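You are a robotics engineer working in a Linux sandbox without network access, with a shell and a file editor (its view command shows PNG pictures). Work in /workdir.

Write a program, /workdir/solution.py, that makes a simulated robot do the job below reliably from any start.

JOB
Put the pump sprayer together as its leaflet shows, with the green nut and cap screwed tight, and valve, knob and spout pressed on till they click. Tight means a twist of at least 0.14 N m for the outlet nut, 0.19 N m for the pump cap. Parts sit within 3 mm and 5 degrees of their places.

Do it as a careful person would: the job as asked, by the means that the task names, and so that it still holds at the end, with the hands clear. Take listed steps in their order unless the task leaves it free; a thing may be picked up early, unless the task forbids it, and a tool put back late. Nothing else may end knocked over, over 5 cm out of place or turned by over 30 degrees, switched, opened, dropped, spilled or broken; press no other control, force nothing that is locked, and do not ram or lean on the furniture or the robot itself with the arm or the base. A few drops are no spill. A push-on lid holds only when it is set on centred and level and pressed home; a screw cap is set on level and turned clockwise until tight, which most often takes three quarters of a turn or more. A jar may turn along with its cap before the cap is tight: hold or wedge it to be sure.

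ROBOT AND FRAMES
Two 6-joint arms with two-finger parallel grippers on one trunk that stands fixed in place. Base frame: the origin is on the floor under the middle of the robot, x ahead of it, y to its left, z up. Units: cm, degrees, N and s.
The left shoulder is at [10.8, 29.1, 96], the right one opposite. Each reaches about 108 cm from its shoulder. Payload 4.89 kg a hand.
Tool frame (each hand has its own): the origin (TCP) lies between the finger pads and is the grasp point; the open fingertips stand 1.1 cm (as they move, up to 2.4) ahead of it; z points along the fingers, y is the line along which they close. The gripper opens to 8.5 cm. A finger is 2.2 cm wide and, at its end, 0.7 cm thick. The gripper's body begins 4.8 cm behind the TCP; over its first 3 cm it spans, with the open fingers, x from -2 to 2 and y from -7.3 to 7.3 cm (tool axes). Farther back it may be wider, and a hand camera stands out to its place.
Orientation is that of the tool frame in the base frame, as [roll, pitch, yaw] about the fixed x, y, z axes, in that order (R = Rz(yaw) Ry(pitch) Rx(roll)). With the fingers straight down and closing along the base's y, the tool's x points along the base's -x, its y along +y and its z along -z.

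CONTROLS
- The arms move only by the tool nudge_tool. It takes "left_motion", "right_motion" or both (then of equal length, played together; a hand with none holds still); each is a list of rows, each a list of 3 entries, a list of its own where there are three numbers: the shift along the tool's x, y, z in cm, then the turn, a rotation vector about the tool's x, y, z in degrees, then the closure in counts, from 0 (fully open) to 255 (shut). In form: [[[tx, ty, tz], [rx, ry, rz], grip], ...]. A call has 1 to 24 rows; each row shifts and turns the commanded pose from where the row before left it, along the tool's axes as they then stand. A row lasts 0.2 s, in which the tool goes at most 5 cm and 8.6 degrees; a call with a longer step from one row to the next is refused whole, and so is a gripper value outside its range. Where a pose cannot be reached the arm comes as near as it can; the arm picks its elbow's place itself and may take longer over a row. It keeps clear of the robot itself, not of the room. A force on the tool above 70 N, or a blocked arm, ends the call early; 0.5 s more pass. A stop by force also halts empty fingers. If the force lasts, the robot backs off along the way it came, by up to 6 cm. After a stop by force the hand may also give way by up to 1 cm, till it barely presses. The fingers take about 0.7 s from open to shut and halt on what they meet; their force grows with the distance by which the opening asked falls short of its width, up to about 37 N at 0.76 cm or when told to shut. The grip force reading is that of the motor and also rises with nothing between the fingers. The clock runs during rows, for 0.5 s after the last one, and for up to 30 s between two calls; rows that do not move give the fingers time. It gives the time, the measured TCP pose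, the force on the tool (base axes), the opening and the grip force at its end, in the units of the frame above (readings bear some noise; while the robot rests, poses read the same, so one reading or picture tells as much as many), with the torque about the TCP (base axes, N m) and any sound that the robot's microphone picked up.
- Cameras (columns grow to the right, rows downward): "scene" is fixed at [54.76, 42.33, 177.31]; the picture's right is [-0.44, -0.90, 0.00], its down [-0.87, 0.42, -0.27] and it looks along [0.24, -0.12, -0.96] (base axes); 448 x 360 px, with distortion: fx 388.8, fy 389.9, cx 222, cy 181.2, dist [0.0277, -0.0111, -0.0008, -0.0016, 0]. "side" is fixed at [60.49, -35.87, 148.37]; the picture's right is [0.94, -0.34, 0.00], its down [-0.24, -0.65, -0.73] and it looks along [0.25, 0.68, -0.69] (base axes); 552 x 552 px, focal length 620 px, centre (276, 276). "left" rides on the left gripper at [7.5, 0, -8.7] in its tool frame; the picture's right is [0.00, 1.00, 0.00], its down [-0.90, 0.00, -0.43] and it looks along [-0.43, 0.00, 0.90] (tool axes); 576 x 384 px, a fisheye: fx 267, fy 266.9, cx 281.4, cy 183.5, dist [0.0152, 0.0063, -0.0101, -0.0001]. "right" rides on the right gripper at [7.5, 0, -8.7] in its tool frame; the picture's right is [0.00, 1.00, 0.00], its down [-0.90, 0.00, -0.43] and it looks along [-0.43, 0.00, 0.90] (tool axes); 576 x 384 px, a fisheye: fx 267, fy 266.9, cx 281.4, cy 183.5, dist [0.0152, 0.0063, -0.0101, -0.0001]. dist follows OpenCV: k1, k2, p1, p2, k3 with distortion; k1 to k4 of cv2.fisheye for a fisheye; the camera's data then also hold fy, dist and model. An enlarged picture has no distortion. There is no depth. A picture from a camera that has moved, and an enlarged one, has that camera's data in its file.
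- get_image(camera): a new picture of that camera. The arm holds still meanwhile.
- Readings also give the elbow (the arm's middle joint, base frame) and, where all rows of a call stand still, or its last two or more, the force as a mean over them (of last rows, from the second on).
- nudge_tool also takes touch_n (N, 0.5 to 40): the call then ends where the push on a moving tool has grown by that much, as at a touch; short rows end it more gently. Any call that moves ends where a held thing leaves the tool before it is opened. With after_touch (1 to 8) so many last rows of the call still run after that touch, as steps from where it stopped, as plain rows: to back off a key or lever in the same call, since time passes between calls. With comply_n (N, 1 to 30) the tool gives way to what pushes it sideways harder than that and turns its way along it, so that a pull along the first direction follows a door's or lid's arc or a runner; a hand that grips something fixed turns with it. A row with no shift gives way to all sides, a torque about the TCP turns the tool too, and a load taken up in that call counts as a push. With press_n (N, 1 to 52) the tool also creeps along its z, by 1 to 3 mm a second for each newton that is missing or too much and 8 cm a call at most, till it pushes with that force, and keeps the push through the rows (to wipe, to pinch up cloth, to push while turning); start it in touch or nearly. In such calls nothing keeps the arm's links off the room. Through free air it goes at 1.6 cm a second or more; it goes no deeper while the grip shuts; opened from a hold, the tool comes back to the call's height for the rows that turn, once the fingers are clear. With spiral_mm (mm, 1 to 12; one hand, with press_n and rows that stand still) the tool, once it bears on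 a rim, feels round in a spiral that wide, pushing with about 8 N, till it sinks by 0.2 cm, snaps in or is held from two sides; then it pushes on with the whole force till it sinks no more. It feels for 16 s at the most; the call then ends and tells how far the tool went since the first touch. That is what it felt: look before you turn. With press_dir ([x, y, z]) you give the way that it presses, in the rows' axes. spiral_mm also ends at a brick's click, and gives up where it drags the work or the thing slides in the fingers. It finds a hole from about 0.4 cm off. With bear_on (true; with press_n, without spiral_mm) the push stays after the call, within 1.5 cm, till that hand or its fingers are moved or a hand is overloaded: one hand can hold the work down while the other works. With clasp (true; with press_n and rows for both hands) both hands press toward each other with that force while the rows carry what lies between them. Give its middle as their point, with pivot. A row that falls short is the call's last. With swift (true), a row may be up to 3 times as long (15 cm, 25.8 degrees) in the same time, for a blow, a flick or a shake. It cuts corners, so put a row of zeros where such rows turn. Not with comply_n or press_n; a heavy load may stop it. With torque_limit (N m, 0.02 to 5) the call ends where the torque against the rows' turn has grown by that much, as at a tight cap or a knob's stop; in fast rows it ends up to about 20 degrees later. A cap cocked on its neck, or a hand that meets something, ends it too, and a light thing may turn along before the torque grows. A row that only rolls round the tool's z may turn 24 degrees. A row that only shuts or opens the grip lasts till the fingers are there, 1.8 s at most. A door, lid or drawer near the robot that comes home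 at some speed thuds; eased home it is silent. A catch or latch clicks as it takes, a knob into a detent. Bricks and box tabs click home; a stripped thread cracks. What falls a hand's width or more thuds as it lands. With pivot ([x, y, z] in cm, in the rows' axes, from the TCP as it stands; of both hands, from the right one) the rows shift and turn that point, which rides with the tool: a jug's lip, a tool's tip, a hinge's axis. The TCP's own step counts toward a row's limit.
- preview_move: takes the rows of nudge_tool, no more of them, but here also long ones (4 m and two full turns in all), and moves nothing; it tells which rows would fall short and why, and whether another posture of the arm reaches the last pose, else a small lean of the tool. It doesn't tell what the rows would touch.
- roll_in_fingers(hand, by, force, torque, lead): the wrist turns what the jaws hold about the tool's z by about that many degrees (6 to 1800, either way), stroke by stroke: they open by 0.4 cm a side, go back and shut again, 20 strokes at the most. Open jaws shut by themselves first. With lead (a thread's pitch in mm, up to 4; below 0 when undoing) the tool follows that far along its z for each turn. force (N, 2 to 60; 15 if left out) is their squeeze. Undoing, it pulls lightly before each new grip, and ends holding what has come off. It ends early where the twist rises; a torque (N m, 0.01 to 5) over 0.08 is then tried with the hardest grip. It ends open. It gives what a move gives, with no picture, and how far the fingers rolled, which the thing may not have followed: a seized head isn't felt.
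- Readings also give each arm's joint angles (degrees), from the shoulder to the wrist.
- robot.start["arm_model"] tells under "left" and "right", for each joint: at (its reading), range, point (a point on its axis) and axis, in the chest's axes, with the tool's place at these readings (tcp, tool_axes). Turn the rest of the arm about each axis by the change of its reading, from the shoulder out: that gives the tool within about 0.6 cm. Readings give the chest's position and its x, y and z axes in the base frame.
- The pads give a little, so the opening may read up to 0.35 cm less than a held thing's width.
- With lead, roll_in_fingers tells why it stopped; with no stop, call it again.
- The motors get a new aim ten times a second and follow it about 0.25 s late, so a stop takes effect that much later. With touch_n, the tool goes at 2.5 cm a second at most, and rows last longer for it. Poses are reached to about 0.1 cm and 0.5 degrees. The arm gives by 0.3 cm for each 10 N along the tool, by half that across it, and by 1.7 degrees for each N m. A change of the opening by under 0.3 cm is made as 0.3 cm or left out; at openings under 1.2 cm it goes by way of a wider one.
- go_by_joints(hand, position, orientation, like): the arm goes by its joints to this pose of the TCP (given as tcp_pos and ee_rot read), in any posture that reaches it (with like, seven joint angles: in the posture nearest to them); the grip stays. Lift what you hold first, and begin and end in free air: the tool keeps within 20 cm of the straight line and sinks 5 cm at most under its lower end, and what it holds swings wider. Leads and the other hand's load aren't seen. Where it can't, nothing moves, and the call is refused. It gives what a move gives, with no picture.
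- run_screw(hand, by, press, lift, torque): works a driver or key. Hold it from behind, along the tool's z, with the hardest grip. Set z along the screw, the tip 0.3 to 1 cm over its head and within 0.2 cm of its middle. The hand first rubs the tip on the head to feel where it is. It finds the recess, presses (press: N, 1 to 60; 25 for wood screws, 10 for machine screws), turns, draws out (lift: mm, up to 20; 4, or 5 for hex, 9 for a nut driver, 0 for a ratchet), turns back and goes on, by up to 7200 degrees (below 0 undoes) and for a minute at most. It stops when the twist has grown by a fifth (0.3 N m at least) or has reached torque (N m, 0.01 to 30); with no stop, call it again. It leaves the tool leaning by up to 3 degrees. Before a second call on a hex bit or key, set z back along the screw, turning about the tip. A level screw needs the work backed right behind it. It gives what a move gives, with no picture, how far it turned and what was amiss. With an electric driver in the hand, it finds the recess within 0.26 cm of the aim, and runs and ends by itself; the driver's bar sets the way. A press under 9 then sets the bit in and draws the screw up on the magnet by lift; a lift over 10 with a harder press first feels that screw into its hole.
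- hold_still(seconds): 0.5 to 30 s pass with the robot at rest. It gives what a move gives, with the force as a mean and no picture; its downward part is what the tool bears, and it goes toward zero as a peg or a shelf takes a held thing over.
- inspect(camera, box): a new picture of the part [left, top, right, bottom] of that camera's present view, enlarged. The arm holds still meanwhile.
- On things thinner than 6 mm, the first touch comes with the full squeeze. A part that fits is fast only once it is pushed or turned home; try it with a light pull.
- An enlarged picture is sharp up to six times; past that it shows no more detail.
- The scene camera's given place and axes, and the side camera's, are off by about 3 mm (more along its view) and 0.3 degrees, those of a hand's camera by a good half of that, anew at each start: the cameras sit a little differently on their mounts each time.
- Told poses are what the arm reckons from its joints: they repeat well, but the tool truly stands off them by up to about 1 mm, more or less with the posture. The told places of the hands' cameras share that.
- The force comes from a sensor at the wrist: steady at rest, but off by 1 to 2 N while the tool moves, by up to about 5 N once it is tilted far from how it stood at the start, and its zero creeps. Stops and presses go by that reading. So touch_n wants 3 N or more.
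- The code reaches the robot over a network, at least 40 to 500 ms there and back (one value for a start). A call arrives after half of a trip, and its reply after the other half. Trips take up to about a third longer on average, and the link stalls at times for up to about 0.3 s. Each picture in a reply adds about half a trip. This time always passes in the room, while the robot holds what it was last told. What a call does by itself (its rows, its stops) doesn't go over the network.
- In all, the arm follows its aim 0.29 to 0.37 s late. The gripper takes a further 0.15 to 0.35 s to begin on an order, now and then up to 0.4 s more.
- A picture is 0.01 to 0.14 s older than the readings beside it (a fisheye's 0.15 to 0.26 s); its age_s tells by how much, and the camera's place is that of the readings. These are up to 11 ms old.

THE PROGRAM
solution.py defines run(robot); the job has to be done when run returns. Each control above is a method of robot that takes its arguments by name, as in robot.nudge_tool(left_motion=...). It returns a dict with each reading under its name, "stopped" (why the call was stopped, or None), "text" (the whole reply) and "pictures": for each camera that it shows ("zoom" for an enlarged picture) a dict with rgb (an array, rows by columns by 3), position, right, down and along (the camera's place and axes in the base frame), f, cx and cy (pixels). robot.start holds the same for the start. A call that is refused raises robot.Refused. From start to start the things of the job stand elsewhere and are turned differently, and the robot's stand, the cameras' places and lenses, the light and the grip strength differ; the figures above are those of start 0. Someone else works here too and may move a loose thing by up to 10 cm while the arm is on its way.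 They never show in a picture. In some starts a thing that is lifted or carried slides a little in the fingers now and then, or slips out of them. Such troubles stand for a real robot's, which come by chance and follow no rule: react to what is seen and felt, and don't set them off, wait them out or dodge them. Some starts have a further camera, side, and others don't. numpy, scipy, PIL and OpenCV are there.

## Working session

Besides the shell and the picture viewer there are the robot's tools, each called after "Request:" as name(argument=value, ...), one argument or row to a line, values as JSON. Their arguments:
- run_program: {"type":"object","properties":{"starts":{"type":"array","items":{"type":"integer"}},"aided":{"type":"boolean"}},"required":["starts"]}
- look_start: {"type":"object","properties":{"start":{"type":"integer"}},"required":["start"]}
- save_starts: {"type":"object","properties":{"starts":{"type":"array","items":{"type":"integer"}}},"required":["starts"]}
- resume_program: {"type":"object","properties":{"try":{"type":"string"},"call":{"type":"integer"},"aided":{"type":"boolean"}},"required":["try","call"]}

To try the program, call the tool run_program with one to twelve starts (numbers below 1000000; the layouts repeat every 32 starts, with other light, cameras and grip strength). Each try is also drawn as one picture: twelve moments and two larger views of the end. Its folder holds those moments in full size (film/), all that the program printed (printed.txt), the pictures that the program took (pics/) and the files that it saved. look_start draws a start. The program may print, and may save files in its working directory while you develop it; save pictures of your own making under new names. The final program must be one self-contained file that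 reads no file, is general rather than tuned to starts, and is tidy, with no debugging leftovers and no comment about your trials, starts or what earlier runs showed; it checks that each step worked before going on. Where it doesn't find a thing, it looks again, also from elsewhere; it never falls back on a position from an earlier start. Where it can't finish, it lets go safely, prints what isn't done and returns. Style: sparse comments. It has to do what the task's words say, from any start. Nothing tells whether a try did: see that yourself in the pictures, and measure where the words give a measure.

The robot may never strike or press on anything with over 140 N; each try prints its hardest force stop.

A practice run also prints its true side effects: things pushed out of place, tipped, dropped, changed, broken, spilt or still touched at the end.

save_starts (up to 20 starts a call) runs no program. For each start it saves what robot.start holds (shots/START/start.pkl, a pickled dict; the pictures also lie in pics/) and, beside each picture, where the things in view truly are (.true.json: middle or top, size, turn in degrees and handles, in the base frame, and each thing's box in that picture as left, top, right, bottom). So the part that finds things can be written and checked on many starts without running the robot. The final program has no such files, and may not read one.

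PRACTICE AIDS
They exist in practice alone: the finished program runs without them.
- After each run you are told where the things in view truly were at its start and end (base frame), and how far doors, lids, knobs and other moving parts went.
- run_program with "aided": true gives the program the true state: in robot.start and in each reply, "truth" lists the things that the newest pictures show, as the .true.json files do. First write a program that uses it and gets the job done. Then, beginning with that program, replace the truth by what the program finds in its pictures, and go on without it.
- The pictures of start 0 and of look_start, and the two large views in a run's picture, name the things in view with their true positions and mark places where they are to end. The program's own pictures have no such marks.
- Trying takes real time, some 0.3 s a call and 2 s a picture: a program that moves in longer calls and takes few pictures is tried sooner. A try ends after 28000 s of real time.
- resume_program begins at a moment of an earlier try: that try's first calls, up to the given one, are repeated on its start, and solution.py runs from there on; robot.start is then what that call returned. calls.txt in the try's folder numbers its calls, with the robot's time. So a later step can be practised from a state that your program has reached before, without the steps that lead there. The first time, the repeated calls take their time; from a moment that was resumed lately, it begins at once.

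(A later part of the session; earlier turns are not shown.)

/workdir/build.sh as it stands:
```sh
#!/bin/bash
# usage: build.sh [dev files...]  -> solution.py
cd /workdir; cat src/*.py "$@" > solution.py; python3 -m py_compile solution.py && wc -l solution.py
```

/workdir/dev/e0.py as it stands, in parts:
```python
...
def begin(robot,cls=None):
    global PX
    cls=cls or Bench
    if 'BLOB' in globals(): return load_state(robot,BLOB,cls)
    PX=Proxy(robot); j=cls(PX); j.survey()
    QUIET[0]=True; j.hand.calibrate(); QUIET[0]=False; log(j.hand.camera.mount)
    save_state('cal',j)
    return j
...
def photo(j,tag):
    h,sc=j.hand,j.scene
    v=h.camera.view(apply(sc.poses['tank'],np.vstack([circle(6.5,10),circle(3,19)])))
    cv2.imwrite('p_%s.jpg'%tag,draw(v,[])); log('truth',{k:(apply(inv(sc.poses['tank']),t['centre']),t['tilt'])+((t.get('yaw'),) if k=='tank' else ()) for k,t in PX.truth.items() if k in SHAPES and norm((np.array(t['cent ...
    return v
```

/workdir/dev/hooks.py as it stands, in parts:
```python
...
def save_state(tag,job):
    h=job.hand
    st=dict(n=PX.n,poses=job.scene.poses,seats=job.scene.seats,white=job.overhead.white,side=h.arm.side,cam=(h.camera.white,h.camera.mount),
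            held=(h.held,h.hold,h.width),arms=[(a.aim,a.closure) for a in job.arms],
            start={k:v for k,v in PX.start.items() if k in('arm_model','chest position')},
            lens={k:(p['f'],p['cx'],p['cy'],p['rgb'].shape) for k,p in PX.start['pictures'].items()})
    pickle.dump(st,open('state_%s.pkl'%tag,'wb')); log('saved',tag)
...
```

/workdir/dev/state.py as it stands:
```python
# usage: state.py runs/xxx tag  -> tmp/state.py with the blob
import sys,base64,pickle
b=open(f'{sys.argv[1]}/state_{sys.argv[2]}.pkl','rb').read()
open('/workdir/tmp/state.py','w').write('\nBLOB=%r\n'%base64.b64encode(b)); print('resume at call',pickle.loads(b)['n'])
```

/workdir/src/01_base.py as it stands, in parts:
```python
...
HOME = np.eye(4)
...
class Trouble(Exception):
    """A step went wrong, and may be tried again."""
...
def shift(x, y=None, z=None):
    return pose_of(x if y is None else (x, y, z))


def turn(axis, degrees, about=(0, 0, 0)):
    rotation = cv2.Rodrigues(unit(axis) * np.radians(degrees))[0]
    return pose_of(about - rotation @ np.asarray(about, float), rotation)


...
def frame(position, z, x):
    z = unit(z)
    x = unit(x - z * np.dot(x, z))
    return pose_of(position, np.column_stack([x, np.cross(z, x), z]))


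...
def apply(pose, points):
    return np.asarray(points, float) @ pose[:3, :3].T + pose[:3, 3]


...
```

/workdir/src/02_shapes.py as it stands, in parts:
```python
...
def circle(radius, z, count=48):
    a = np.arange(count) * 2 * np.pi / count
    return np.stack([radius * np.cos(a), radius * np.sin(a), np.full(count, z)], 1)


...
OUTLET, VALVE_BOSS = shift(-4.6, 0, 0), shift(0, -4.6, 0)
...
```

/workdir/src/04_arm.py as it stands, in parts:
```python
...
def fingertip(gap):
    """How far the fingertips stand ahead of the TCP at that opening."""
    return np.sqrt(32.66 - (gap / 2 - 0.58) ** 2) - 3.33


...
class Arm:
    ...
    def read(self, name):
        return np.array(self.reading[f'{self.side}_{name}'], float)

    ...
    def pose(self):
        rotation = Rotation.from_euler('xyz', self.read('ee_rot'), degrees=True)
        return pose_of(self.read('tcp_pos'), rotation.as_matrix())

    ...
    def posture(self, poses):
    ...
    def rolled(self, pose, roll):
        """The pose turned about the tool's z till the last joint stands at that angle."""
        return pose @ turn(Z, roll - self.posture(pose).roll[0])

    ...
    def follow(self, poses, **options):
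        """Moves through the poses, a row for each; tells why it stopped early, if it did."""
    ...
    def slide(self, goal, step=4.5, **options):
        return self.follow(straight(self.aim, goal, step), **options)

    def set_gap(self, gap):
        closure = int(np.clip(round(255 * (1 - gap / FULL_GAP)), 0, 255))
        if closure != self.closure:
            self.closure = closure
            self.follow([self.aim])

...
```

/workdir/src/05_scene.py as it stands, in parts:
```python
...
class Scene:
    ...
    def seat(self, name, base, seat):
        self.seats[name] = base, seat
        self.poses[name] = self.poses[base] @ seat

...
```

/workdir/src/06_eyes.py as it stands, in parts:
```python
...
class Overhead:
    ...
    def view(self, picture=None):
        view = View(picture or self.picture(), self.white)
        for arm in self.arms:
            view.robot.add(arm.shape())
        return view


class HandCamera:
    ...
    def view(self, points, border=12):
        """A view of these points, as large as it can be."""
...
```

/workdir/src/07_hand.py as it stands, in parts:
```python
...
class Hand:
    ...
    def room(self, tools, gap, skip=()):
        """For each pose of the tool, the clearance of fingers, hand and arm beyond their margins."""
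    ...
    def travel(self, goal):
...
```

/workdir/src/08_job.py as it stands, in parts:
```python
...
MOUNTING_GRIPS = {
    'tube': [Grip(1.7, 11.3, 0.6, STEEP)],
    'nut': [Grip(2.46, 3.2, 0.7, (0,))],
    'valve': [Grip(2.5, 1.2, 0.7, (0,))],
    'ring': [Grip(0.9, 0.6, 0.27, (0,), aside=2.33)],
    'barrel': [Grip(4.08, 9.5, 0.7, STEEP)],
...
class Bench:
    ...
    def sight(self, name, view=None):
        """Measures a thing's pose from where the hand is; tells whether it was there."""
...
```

```bash
cd /workdir; cat > src/09_steps.py <<'E'


# ---------------------------------------------------------------- the steps

# Heights over the tank's foot of a part's foot: where it meets what takes it, where the
# hand lets it go, and where it ends.
Place = namedtuple('Place', 'axis mouth loose home')
PLACES = {
    'tube': Place(OUTLET, 12.0, 1.9, 1.2),
    'nut': Place(OUTLET, 13.0, 11.4, 10.72),
    'valve': Place(VALVE_BOSS, 12.0, 11.0, 10.8),
    'ring': Place(HOME, 13.0, 12.85, 10.4),
    'barrel': Place(HOME, 13.0, 4.8, 4.0),
    'plunger': Place(HOME, 13.9, 5.2, 4.8),
    'cap': Place(HOME, 18.5, 12.1, 11.35),
    'knob': Place(HOME, 18.5, 17.5, 17.0),
    'spout': Place(OUTLET @ turn(Z, 180), 14.7, 13.5, 13.3),
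}
Thread = namedtuple('Thread', 'pitch tight push')
THREADS = {'nut': Thread(0.32, 0.14, 27), 'cap': Thread(0.35, 0.19, 22)}


class Job(Bench):

    def stroke(self, name, tips):
        """The start and the length of the longest free stroke round a part, fingertips at that height."""
        hand, width = self.hand, MOUNTING_GRIPS[name][0].width
        point = apply(self.scene.poses['tank'] @ PLACES[name].axis, (0, 0, tips + fingertip(width)))
        tools = np.array([hand.arm.rolled(frame(point, -Z, X), roll) for roll in range(-150, 151, 5)])
        shut, opened = (hand.room(tools, gap, (name,)) > 0 for gap in (width, width + 0.7))
        effort = hand.effort(tools)
        strokes = [(j - i - effort[i], i, j) for i, j in itertools.combinations(np.flatnonzero(opened), 2)
                   if shut[i:j].all()]
        if not strokes:
            raise Trouble(f'there is no room to turn the {name}')
        _, i, j = max(strokes)
        return tools[i], 5 * (j - i)

    def wind(self, degrees, step, press, **options):
        """Turns the held part clockwise under a push; gives how far it went and why it stopped."""
        arm = self.hand.arm
        start, roll = arm.aim, arm.posture(arm.pose).roll[0]
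        count = int(np.ceil(abs(degrees) / step))
        stopped = arm.follow([start @ turn(Z, degrees * (i + 1) / count) for i in range(count)],
                             press_n=press, **options)
        return arm.posture(arm.pose).roll[0] - roll, stopped
E
cat > dev/e1.py <<'E'

def run(robot):
    j=begin(robot,Job); h,sc=j.hand,j.scene; a=h.arm
    total=597
    def go(deg,step,press,**kw):
        nonlocal total
        d,s=j.wind(deg,step,press,**kw); total+=d
        print('%.0f z%.2f F%s T%.2f %s'%(total,a.pose[2,3]-72-fingertip(5.18),a.read('force').round(),a.read('torque')[2],'STOP' if s else ''),end=' | ')
        return s
    def regrip(tips):
        a.slide(a.pose); a.set_gap(5.9); a.slide(shift(0,0,2)@a.aim); h.held=None; sc.seat('cap','tank',shift(0,0,11.45))
        j.sight('tank',h.camera.view(apply(sc.poses['tank'],circle(6.3,10.4))))
        t,span=j.stroke('cap',tips); print('span',span)
        h.travel(shift(0,0,2)@t); print(a.slide(t,.45,touch_n=5)); a.set_gap(0); print(a.gap,a.read('torque')); return span
    span=regrip(13.7)
    for k in range(int(span//32)):
        if go(32,8,15,torque_limit=.12-a.read('torque')[2]): break
    print([j.stroke('cap',z)[1] for z in (13.5,13.2,12.9,12.7)])
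    for press in (15,20,25):
        span=regrip(13.0)
        for k in range(int(span//5)): go(5,1,press)
    a.slide(a.pose); a.set_gap(5.8); a.slide(shift(0,0,7)@a.aim)
    photo(j,'cap'); save_state('cap',j)
E
python3 dev/state.py runs/025_start8 capstop; ./build.sh dev/hooks.py tmp/state.py dev/e0.py dev/e1.py
```

```text
resume at call 297
1670 solution.py
```

Request:
resume_program(
  try="025_start8",
  call=297,
  aided=true,
)

```text
start 8: the program ran to its end; ended at 582 s after 55 calls; force stops 0; side effects: none; picture: runs/026_start8/film.png
truly, at the start (base frame, cm): sprayer tank middle [83.3, 43.7, 78.5], turned -21.0 degrees; suction tube middle [70.1, 58.2, 79.1], turned -79.0 degrees; sealing ring middle [79.8, 8.7, 72.4], turned -6.0 degrees; pump barrel middle [64.9, 44.3, 76.9], turned -150.0 degrees; pump plunger middle [76.4, 59.5, 80.0], turned -79.0 degrees; outlet nut middle [62.8, 11.7, 73.4], turned -7.0 degrees; safety valve middle [85.6, 26.4, 73.2], turned 175.0 degrees; pump cap middle [64.5, 29.8, 73.5], turned 96.0 degrees; pump knob middle [76.9, 16.4, 73.5], turned 87.0 degrees; spray spout middle [62.5, 19.7, 72.9], turned 50.0 degrees; parts block middle [76.2, 59.5, 75.7], turned -79.0 degrees
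truly, at the end (base frame, cm): sprayer tank middle [83.2, 43.0, 78.5], turned -42.0 degrees; suction tube middle [77.5, 48.0, 79.1], turned -48.0 degrees; sealing ring middle [81.0, 45.1, 82.8], turned 3.0 degrees; pump barrel middle [80.9, 45.1, 80.9], turned -171.0 degrees; pump plunger middle [80.9, 45.0, 83.6], turned -111.0 degrees; outlet nut middle [77.5, 48.1, 84.7], turned 71.0 degrees; safety valve middle [77.9, 41.6, 84.4], turned -126.0 degrees; pump cap middle [81.0, 45.0, 84.8], turned 71.0 degrees; pump knob middle [76.9, 16.4, 73.5], turned 87.0 degrees; spray spout middle [62.5, 19.7, 72.9], turned 50.0 degrees; parts block middle [76.2, 59.5, 75.7], turned -79.0 degrees; spout rest middle [72.2, 29.3, 73.2], turned -90.0 degrees; sprayer leaflet middle [112.4, 31.9, 85.3], turned -86.0 degrees
#302 t508   fit v302_01_tank 0.74 d [ 0.12 -0.09 -0.  ] r [-0.    0.   -1.37]
span 115
None
5.19 [-0.02  0.14  0.04]
629 z13.66 F[-3.  1. 14.] T0.08  | 661 z13.62 F[-3.  0. 15.] T0.08  | 693 z13.60 F[-3. -0. 15.] T0.10  | [np.int64(115), np.int64(30), np.int64(25), np.int64(25)]
#313 t524   fit v313_02_tank 0.68 d [ 0.01 -0.01  0.  ] r [-0.   -0.   -0.29]
span 25
None
5.07 [0.01 0.01 0.01]
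697 z12.96 F[-3. -1. 16.] T0.17  | 702 z12.97 F[ 0.  0. 15.] T0.21  | 707 z12.96 F[-0.  0. 15.] T0.27  | 712 z12.96 F[ 0. -0. 16.] T0.29  | 717 z12.93 F[-1. -0. 15.] T0.27  | #326 t543   fit v326_03_tank 0.68 d [-0.17 -0.42  0.  ] r [-0.   -0.   -8.45]
span 25
None
5.19 [ 0.01 -0.03  0.04]
721 z12.97 F[-1.  0. 19.] T0.32  | 727 z12.82 F[ 0. -1. 18.] T0.28  | 732 z12.62 F[-1.  0. 19.] T0.05  | 736 z12.53 F[-0. -1. 19.] T0.33  | 741 z12.53 F[ 0.  0. 19.] T0.37  | #339 t562   fit v339_04_tank 0.68 d [-0.26 -0.39  0.  ] r [ 0.   -0.   -8.74]
span 25
None
5.19 [-0.04  0.07  0.03]
746 z12.82 F[-2.  2. 23.] T0.28  | 751 z12.50 F[-2. -0. 23.] T0.18  | 756 z12.18 F[-2. -0. 23.] T0.00  | 761 z12.08 F[ 1. -0. 25.] T0.39  | 766 z12.06 F[ 1. -0. 24.] T0.45  | #352 t581 truth {'tank': (array([ 3.07, -0.35,  6.5 ]), 0, -42.0), 'tube': (array([-4.5 ,  0.14,  7.11]), 0), 'ring': (array([ 0.05, -0.03, 10.8 ]), 0), 'barrel': (array([-0.03, -0.09,  8.9 ]), 0), 'plunger': (array([ 0.03, -0.17, 11.6 ]), 0), 'nut': (array([-4.55,  0.22, 12.71]), 0), 'valve': (array([-0.27, -4.69, 12.4 ]), 0), 'cap': (array([ 0.11, -0.11, 12.8 ]), 0)}
#352 t581 saved cap
```

```bash
cd /workdir; ls; wc -l src/* dev/*; cat src/01_base.py src/02_shapes.py
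```

```text
__pycache__
build.sh
dev
mont.py
pics
runs
shots
solution.py
src
start0
tmp
  126 src/01_base.py
  186 src/02_shapes.py
  267 src/03_vision.py
  176 src/04_arm.py
  174 src/05_scene.py
   68 src/06_eyes.py
  258 src/07_hand.py
  247 src/08_job.py
   46 src/09_steps.py
    9 dev/dbg.py
   38 dev/e0.py
   23 dev/e1.py
   15 dev/gather.py
   59 dev/hooks.py
   17 dev/lib.py
   60 dev/meas.py
   20 dev/pano.py
    4 dev/state.py
   15 dev/util.py
   43 dev/x0.py
 1851 total
"""Puts the pump sprayer together in the order of its leaflet.

Things are found by fitting their known shapes to pictures: roughly from the scene
camera, finely from the working hand's camera, which is first calibrated on the tank.
Lengths are in cm, angles in degrees, and poses are 4 x 4 matrices in the base frame.
"""
import functools
import itertools
import time
from collections import namedtuple

import cv2
import numpy as np
from scipy.ndimage import gaussian_filter1d
from scipy.optimize import least_squares
from scipy.spatial.transform import Rotation

TABLE_Z = 72.0
X, Y, Z = np.eye(3)
HOME = np.eye(4)
inv = np.linalg.inv
norm = np.linalg.norm


class Trouble(Exception):
    """A step went wrong, and may be tried again."""


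class Crowded(Trouble):
    """There is no room for the fingers at a part."""


class Lost(Exception):
    """A thing is nowhere to be seen."""


# ---------------------------------------------------------------- geometry

def unit(v):
    v = np.asarray(v, float)
    return v / np.maximum(norm(v, axis=-1, keepdims=True), 1e-12)


def pose_of(position, rotation=np.eye(3)):
    pose = np.eye(4)
    pose[:3, :3], pose[:3, 3] = rotation, position
    return pose


def shift(x, y=None, z=None):
    return pose_of(x if y is None else (x, y, z))


def turn(axis, degrees, about=(0, 0, 0)):
    rotation = cv2.Rodrigues(unit(axis) * np.radians(degrees))[0]
    return pose_of(about - rotation @ np.asarray(about, float), rotation)


def twist(move):
    """The pose for a shift and a rotation vector in degrees."""
    return pose_of(move[:3], cv2.Rodrigues(np.radians(move[3:]))[0])


def frame(position, z, x):
    z = unit(z)
    x = unit(x - z * np.dot(x, z))
    return pose_of(position, np.column_stack([x, np.cross(z, x), z]))


def standing(x, y, yaw=0.0, z=TABLE_Z):
    return shift(x, y, z) @ turn(Z, yaw)


def apply(pose, points):
    return np.asarray(points, float) @ pose[:3, :3].T + pose[:3, 3]


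def apply_each(poses, points):
    return points @ poses[:, :3, :3].transpose(0, 2, 1) + poses[:, None, :3, 3]


def angle(u, v):
    return np.degrees(np.arccos(np.clip(np.sum(unit(u) * unit(v), axis=-1), -1, 1)))


def wrap(degrees):
    return (degrees + 180) % 360 - 180


def heading(v):
    return np.degrees(np.arctan2(v[1], v[0]))


def level(degrees):
    return np.array([np.cos(np.radians(degrees)), np.sin(np.radians(degrees)), 0.0])


def rotation_between(a, b):
    """The rotation vector from pose a to pose b, in a's axes."""
    return Rotation.from_matrix(a[:3, :3].T @ b[:3, :3]).as_rotvec(degrees=True)


def distance(a, b):
    return norm(a[:3, 3] - b[:3, 3])


def near(a, b, length, degrees):
    return distance(a, b) < length and norm(rotation_between(a, b)) < degrees


def upright(pose):
    """The pose with its z axis turned up by the shortest way."""
    axis = np.cross(pose[:3, 2], Z)
    return turn(axis if norm(axis) > 1e-9 else X, angle(pose[:3, 2], Z), pose[:3, 3]) @ pose


def straight(a, b, step=4.5):
    """Evenly spaced poses on the straight way from a to b, without a itself."""
    way, spin = b[:3, 3] - a[:3, 3], rotation_between(a, b)
    count = int(max(norm(way) / step, norm(spin) / 8.3)) + 1
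    return [shift(way * s) @ a @ twist(np.r_[0, 0, 0, spin * s])
            for s in np.arange(1, count + 1) / count]


def ramp(value, low, high):
    return np.clip((value - low) / (high - low), 0, 1)


# ---------------------------------------------------------------- shapes

def circle(radius, z, count=48):
    a = np.arange(count) * 2 * np.pi / count
    return np.stack([radius * np.cos(a), radius * np.sin(a), np.full(count, z)], 1)


class Shape:
    """Convex hulls and rims that show in pictures; boxes and rods that are in the way.

    Each hull and rim has a cue: a colour, 'dark' or 'light' against its
    surroundings, or 'edge' for any contrast.
    """

    def __init__(self):
        self.hulls, self.rims, self.solids, self.members = [], [], [], []

    def lathe(self, cue, *profile, at=HOME):
        for (r0, z0), (r1, z1) in zip(profile, profile[1:]):
            if z1 > z0:
                self.hulls.append((cue, apply(at, np.vstack([circle(r0, z0), circle(r1, z1)]))))
                self.rod(max(r0, r1), z0, z1, at)
        return self

    def rod(self, radius, z0, z1, at=HOME):
        half = np.array([radius, radius, (z1 - z0) / 2])
        self.solids.append((True, at @ shift(0, 0, (z0 + z1) / 2), half))
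        return self

    def box(self, cue, xs, ys, zs, at=HOME):
        corners = np.array(list(itertools.product(xs, ys, zs)), float)
        if cue:
            self.hulls.append((cue, apply(at, corners)))
        self.solids.append((False, at @ shift(corners.mean(0)), np.ptp(corners, axis=0) / 2))
        return self

    def rim(self, cue, radius, z, at=HOME):
        self.rims.append((cue, apply(at, circle(radius, z)), at[:3, 2]))
        return self

    def add(self, other, at=HOME):
        self.members.append((other, at))
        self.hulls += [(cue, apply(at, points)) for cue, points in other.hulls]
        self.rims += [(cue, apply(at, points), at[:3, :3] @ up) for cue, points, up in other.rims]
        self.solids += [(is_rod, at @ pose, half) for is_rod, pose, half in other.solids]
        return self

    @property
    def corners(self):
        return np.vstack([points for _, points in self.hulls])

    @property
    def middle(self):
        corners = self.corners
        return (corners.min(0) + corners.max(0)) / 2

    @property
    def extent(self):
        return norm(self.corners - self.middle, axis=1).max()

    def skin(self, spacing):
        """Points all over the solids."""
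        points = []
        for is_rod, pose, half in self.solids:
            lines = [np.linspace(-h, h, int(np.ceil(2 * h / spacing)) + 1) for h in half]
            grid = np.array(list(itertools.product(*lines)))
            grid = grid[(np.abs(grid) > half - 1e-6).any(1)]
            if is_rod:
                grid[:, :2] = unit(grid[:, :2]) * np.abs(grid[:, :2]).max(1, keepdims=True)
            points.append(apply(pose, grid))
        return np.vstack(points)

    def gap(self, points):
        """The signed distance from each point to the nearest solid."""
        flat = np.reshape(points, (-1, 3))
        best = np.full(len(flat), 99.0)
        for is_rod, pose, half in self.solids:
            x, y, z = np.abs(pose[:3, :3].T @ (flat - pose[:3, 3]).T)
            if is_rod:
                out = np.array([np.sqrt(x * x + y * y) - half[0], z - half[2]])
            else:
                out = np.array([x, y, z]) - half[:, None]
            outside = np.sqrt((np.maximum(out, 0) ** 2).sum(0))
            best = np.minimum(best, outside + np.minimum(out.max(0), 0))
        return best.reshape(np.shape(points)[:-1])

    def crossed(self, eye, points, grow=0.0, until=1.0):
        """Whether the sight line to each point meets a solid before that share of its length."""
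        hit = np.zeros(len(points), bool)
        for is_rod, pose, half in self.solids:
            start = (eye - pose[:3, 3]) @ pose[:3, :3]
            way = (points - eye) @ pose[:3, :3] + 1e-9
            size = half + grow
            ends = np.sort([(-size - start) / way, (size - start) / way], axis=0)
            first, last = ends[0].max(1), ends[1].min(1)
            if is_rod:
                a, b = (way[:, :2] ** 2).sum(1), way[:, :2] @ start[:2]
                root = b * b - a * (start[:2] @ start[:2] - size[0] ** 2)
                spread = np.sqrt(np.maximum(root, 0))
                first = np.maximum(first, (-b - spread) / a)
                last = np.minimum(last, (-b + spread) / a)
            hit |= (first < last) & (first < until) & (last > 0)
        return hit


def ring_shape():
    shape = Shape()
    loops = [circle(r, z, 24) for r in (2.16, 2.81) for z in (0, 0.75)]
    for i in range(24):
        shape.hulls.append(('orange', np.vstack([loop[[i - 1, i]] for loop in loops])))
    for i in range(12):
        shape.box(None, (2.15, 2.8), (-0.66, 0.66), (0, 0.75), turn(Z, 30 * i))
    return shape


def tank_shape():
    shape = Shape().lathe('light', (5.9, 0), (6.2, 0.3), (6.2, 9.3), (5.6, 10.4))
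    shape.rim('edge', 5.6, 10.4)
    shape.lathe('light', (2.05, 10.4), (2.05, 13.0)).rim('light', 2.05, 13.0)
    shape.rim('dark', 1.6, 12.9)
    for boss in (OUTLET, VALVE_BOSS):
        shape.lathe('light', (0.9, 10.4), (0.9, 12.0), at=boss).rim('light', 0.9, 12.0, boss)
        shape.rim('dark', 0.5, 11.9, boss)
    bends = np.array([(5.5, 0, 8.1), (9.4, 0, 8.1), (11.0, 0, 6.6), (11.0, 0, 3.7), (9.4, 0, 2.2),
                      (5.5, 0, 2.2)])
    for a, b in zip(bends, bends[1:]):
        shape.lathe('light', (1.15, -0.4), (1.15, norm(b - a) + 0.4), at=frame(a, b - a, Y))
    return shape


def block_shape():
    shape = Shape().box('wood', (-3.2, 3.2), (-9.75, 9.75), (0, 7.5))
    for hole, radius in ((TUBE_HOLE, 0.55), (PLUNGER_HOLE, 1.27), (BARREL_HOLE, 1.65)):
        shape.rim('dark', radius, 7.5, hole)
    return shape


def leaflet_shape():
    lean = turn(Y, 27.5)
    shape = Shape().box('light', (0, 0.2), (-21, 21), (0, 29.6), lean)
    return shape.box(None, (0, 5), (-21, 21), (3, 28), lean).box(None, (0, 19), (-21, 21), (0, 1))


def table_shape():
    """The wall stands along the table's left edge, and a cluttered bench on its right."""
    shape = Shape().box(None, (-33.5, 33.5), (-34, 34), (-4, 0))
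    shape.hulls.append(('edge', np.array([[x, y, 0.0] for x in (-33.5, 33.5) for y in (-34, 34)])))
    shape.box(None, (-200, 200), (34.6, 60), (-72, 200))
    shape.box(None, (-25, 60), (-130, -35), (-72, 1)).box(None, (0, 60), (-130, -40), (0, 12))
    return shape.box(None, (-27, 60), (-130, -48), (0, 28))


TABLE_HALF = (33.5, 34.0)
OUTLET, VALVE_BOSS = shift(-4.6, 0, 0), shift(0, -4.6, 0)
TUBE_HOLE, PLUNGER_HOLE, BARREL_HOLE = shift(0, -6.25, 0), shift(0, 0.2, 0), shift(0, 6.9, 0)
NOZZLE = shift(0, 0, 2.73) @ turn(Y, 76)

SHAPES = {
    'table': table_shape(),
    'leaflet': leaflet_shape(),
    'block': block_shape(),
    'tank': tank_shape(),
    'rest': Shape().lathe('wood', (2.79, 0), (2.79, 0.57), (1.2, 0.57), (1.2, 2.4))
                   .rim('edge', 1.2, 2.4).rim('dark', 0.51, 2.3),
    'tube': Shape().lathe('blue', (0.2, 0), (0.3, 0.2), (0.3, 10.0), (0.43, 10.3), (0.43, 10.8),
                          (0.85, 10.8), (0.85, 11.7), (0.75, 11.8)),
    'nut': Shape().lathe('green', (1.45, 0), (1.45, 2.35), (1.23, 2.35), (1.23, 3.96))
                  .rim('dark', 0.5, 3.86),
    'valve': Shape().lathe('red', (1.25, 0), (1.25, 1.8), (0.6, 1.8), (0.6, 2.57), (0.95, 2.57),
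                           (0.95, 3.05), (0.81, 3.2)),
    'ring': ring_shape(),
    'barrel': Shape().lathe('edge', (1.52, 0), (1.52, 9.0), (2.04, 9.0), (2.04, 9.9))
                     .rim('edge', 2.04, 9.9).rim('dark', 1.2, 9.8),
    'plunger': Shape().lathe('dark', (1.15, 0), (1.15, 1.0))
                      .lathe('edge', (0.6, 1.0), (0.6, 13.4), (0.44, 13.7)).rim('edge', 0.44, 13.7),
    'cap': Shape().lathe('green', (2.59, 0), (2.59, 3.1)).rim('edge', 2.59, 3.1)
                  .rim('dark', 0.65, 3.0),
    'knob': Shape().lathe('yellow', (1.38, 0), (1.38, 1.76), (2.09, 1.76), (2.09, 2.57), (1.4, 3.0)),
    'spout': Shape().lathe('dark', (0.26, 0), (0.45, 0.36), (0.45, 1.4), (1.04, 1.4), (1.04, 3.56),
                           (0.93, 3.73))
                    .lathe('green', (0.58, 3.73), (0.58, 4.0))
                    .lathe('dark', (0.44, 0.6), (0.44, 2.4), at=NOZZLE)
                    .lathe('brass', (0.6, 2.4), (0.6, 3.27), (0.29, 3.77), at=NOZZLE),
}
```

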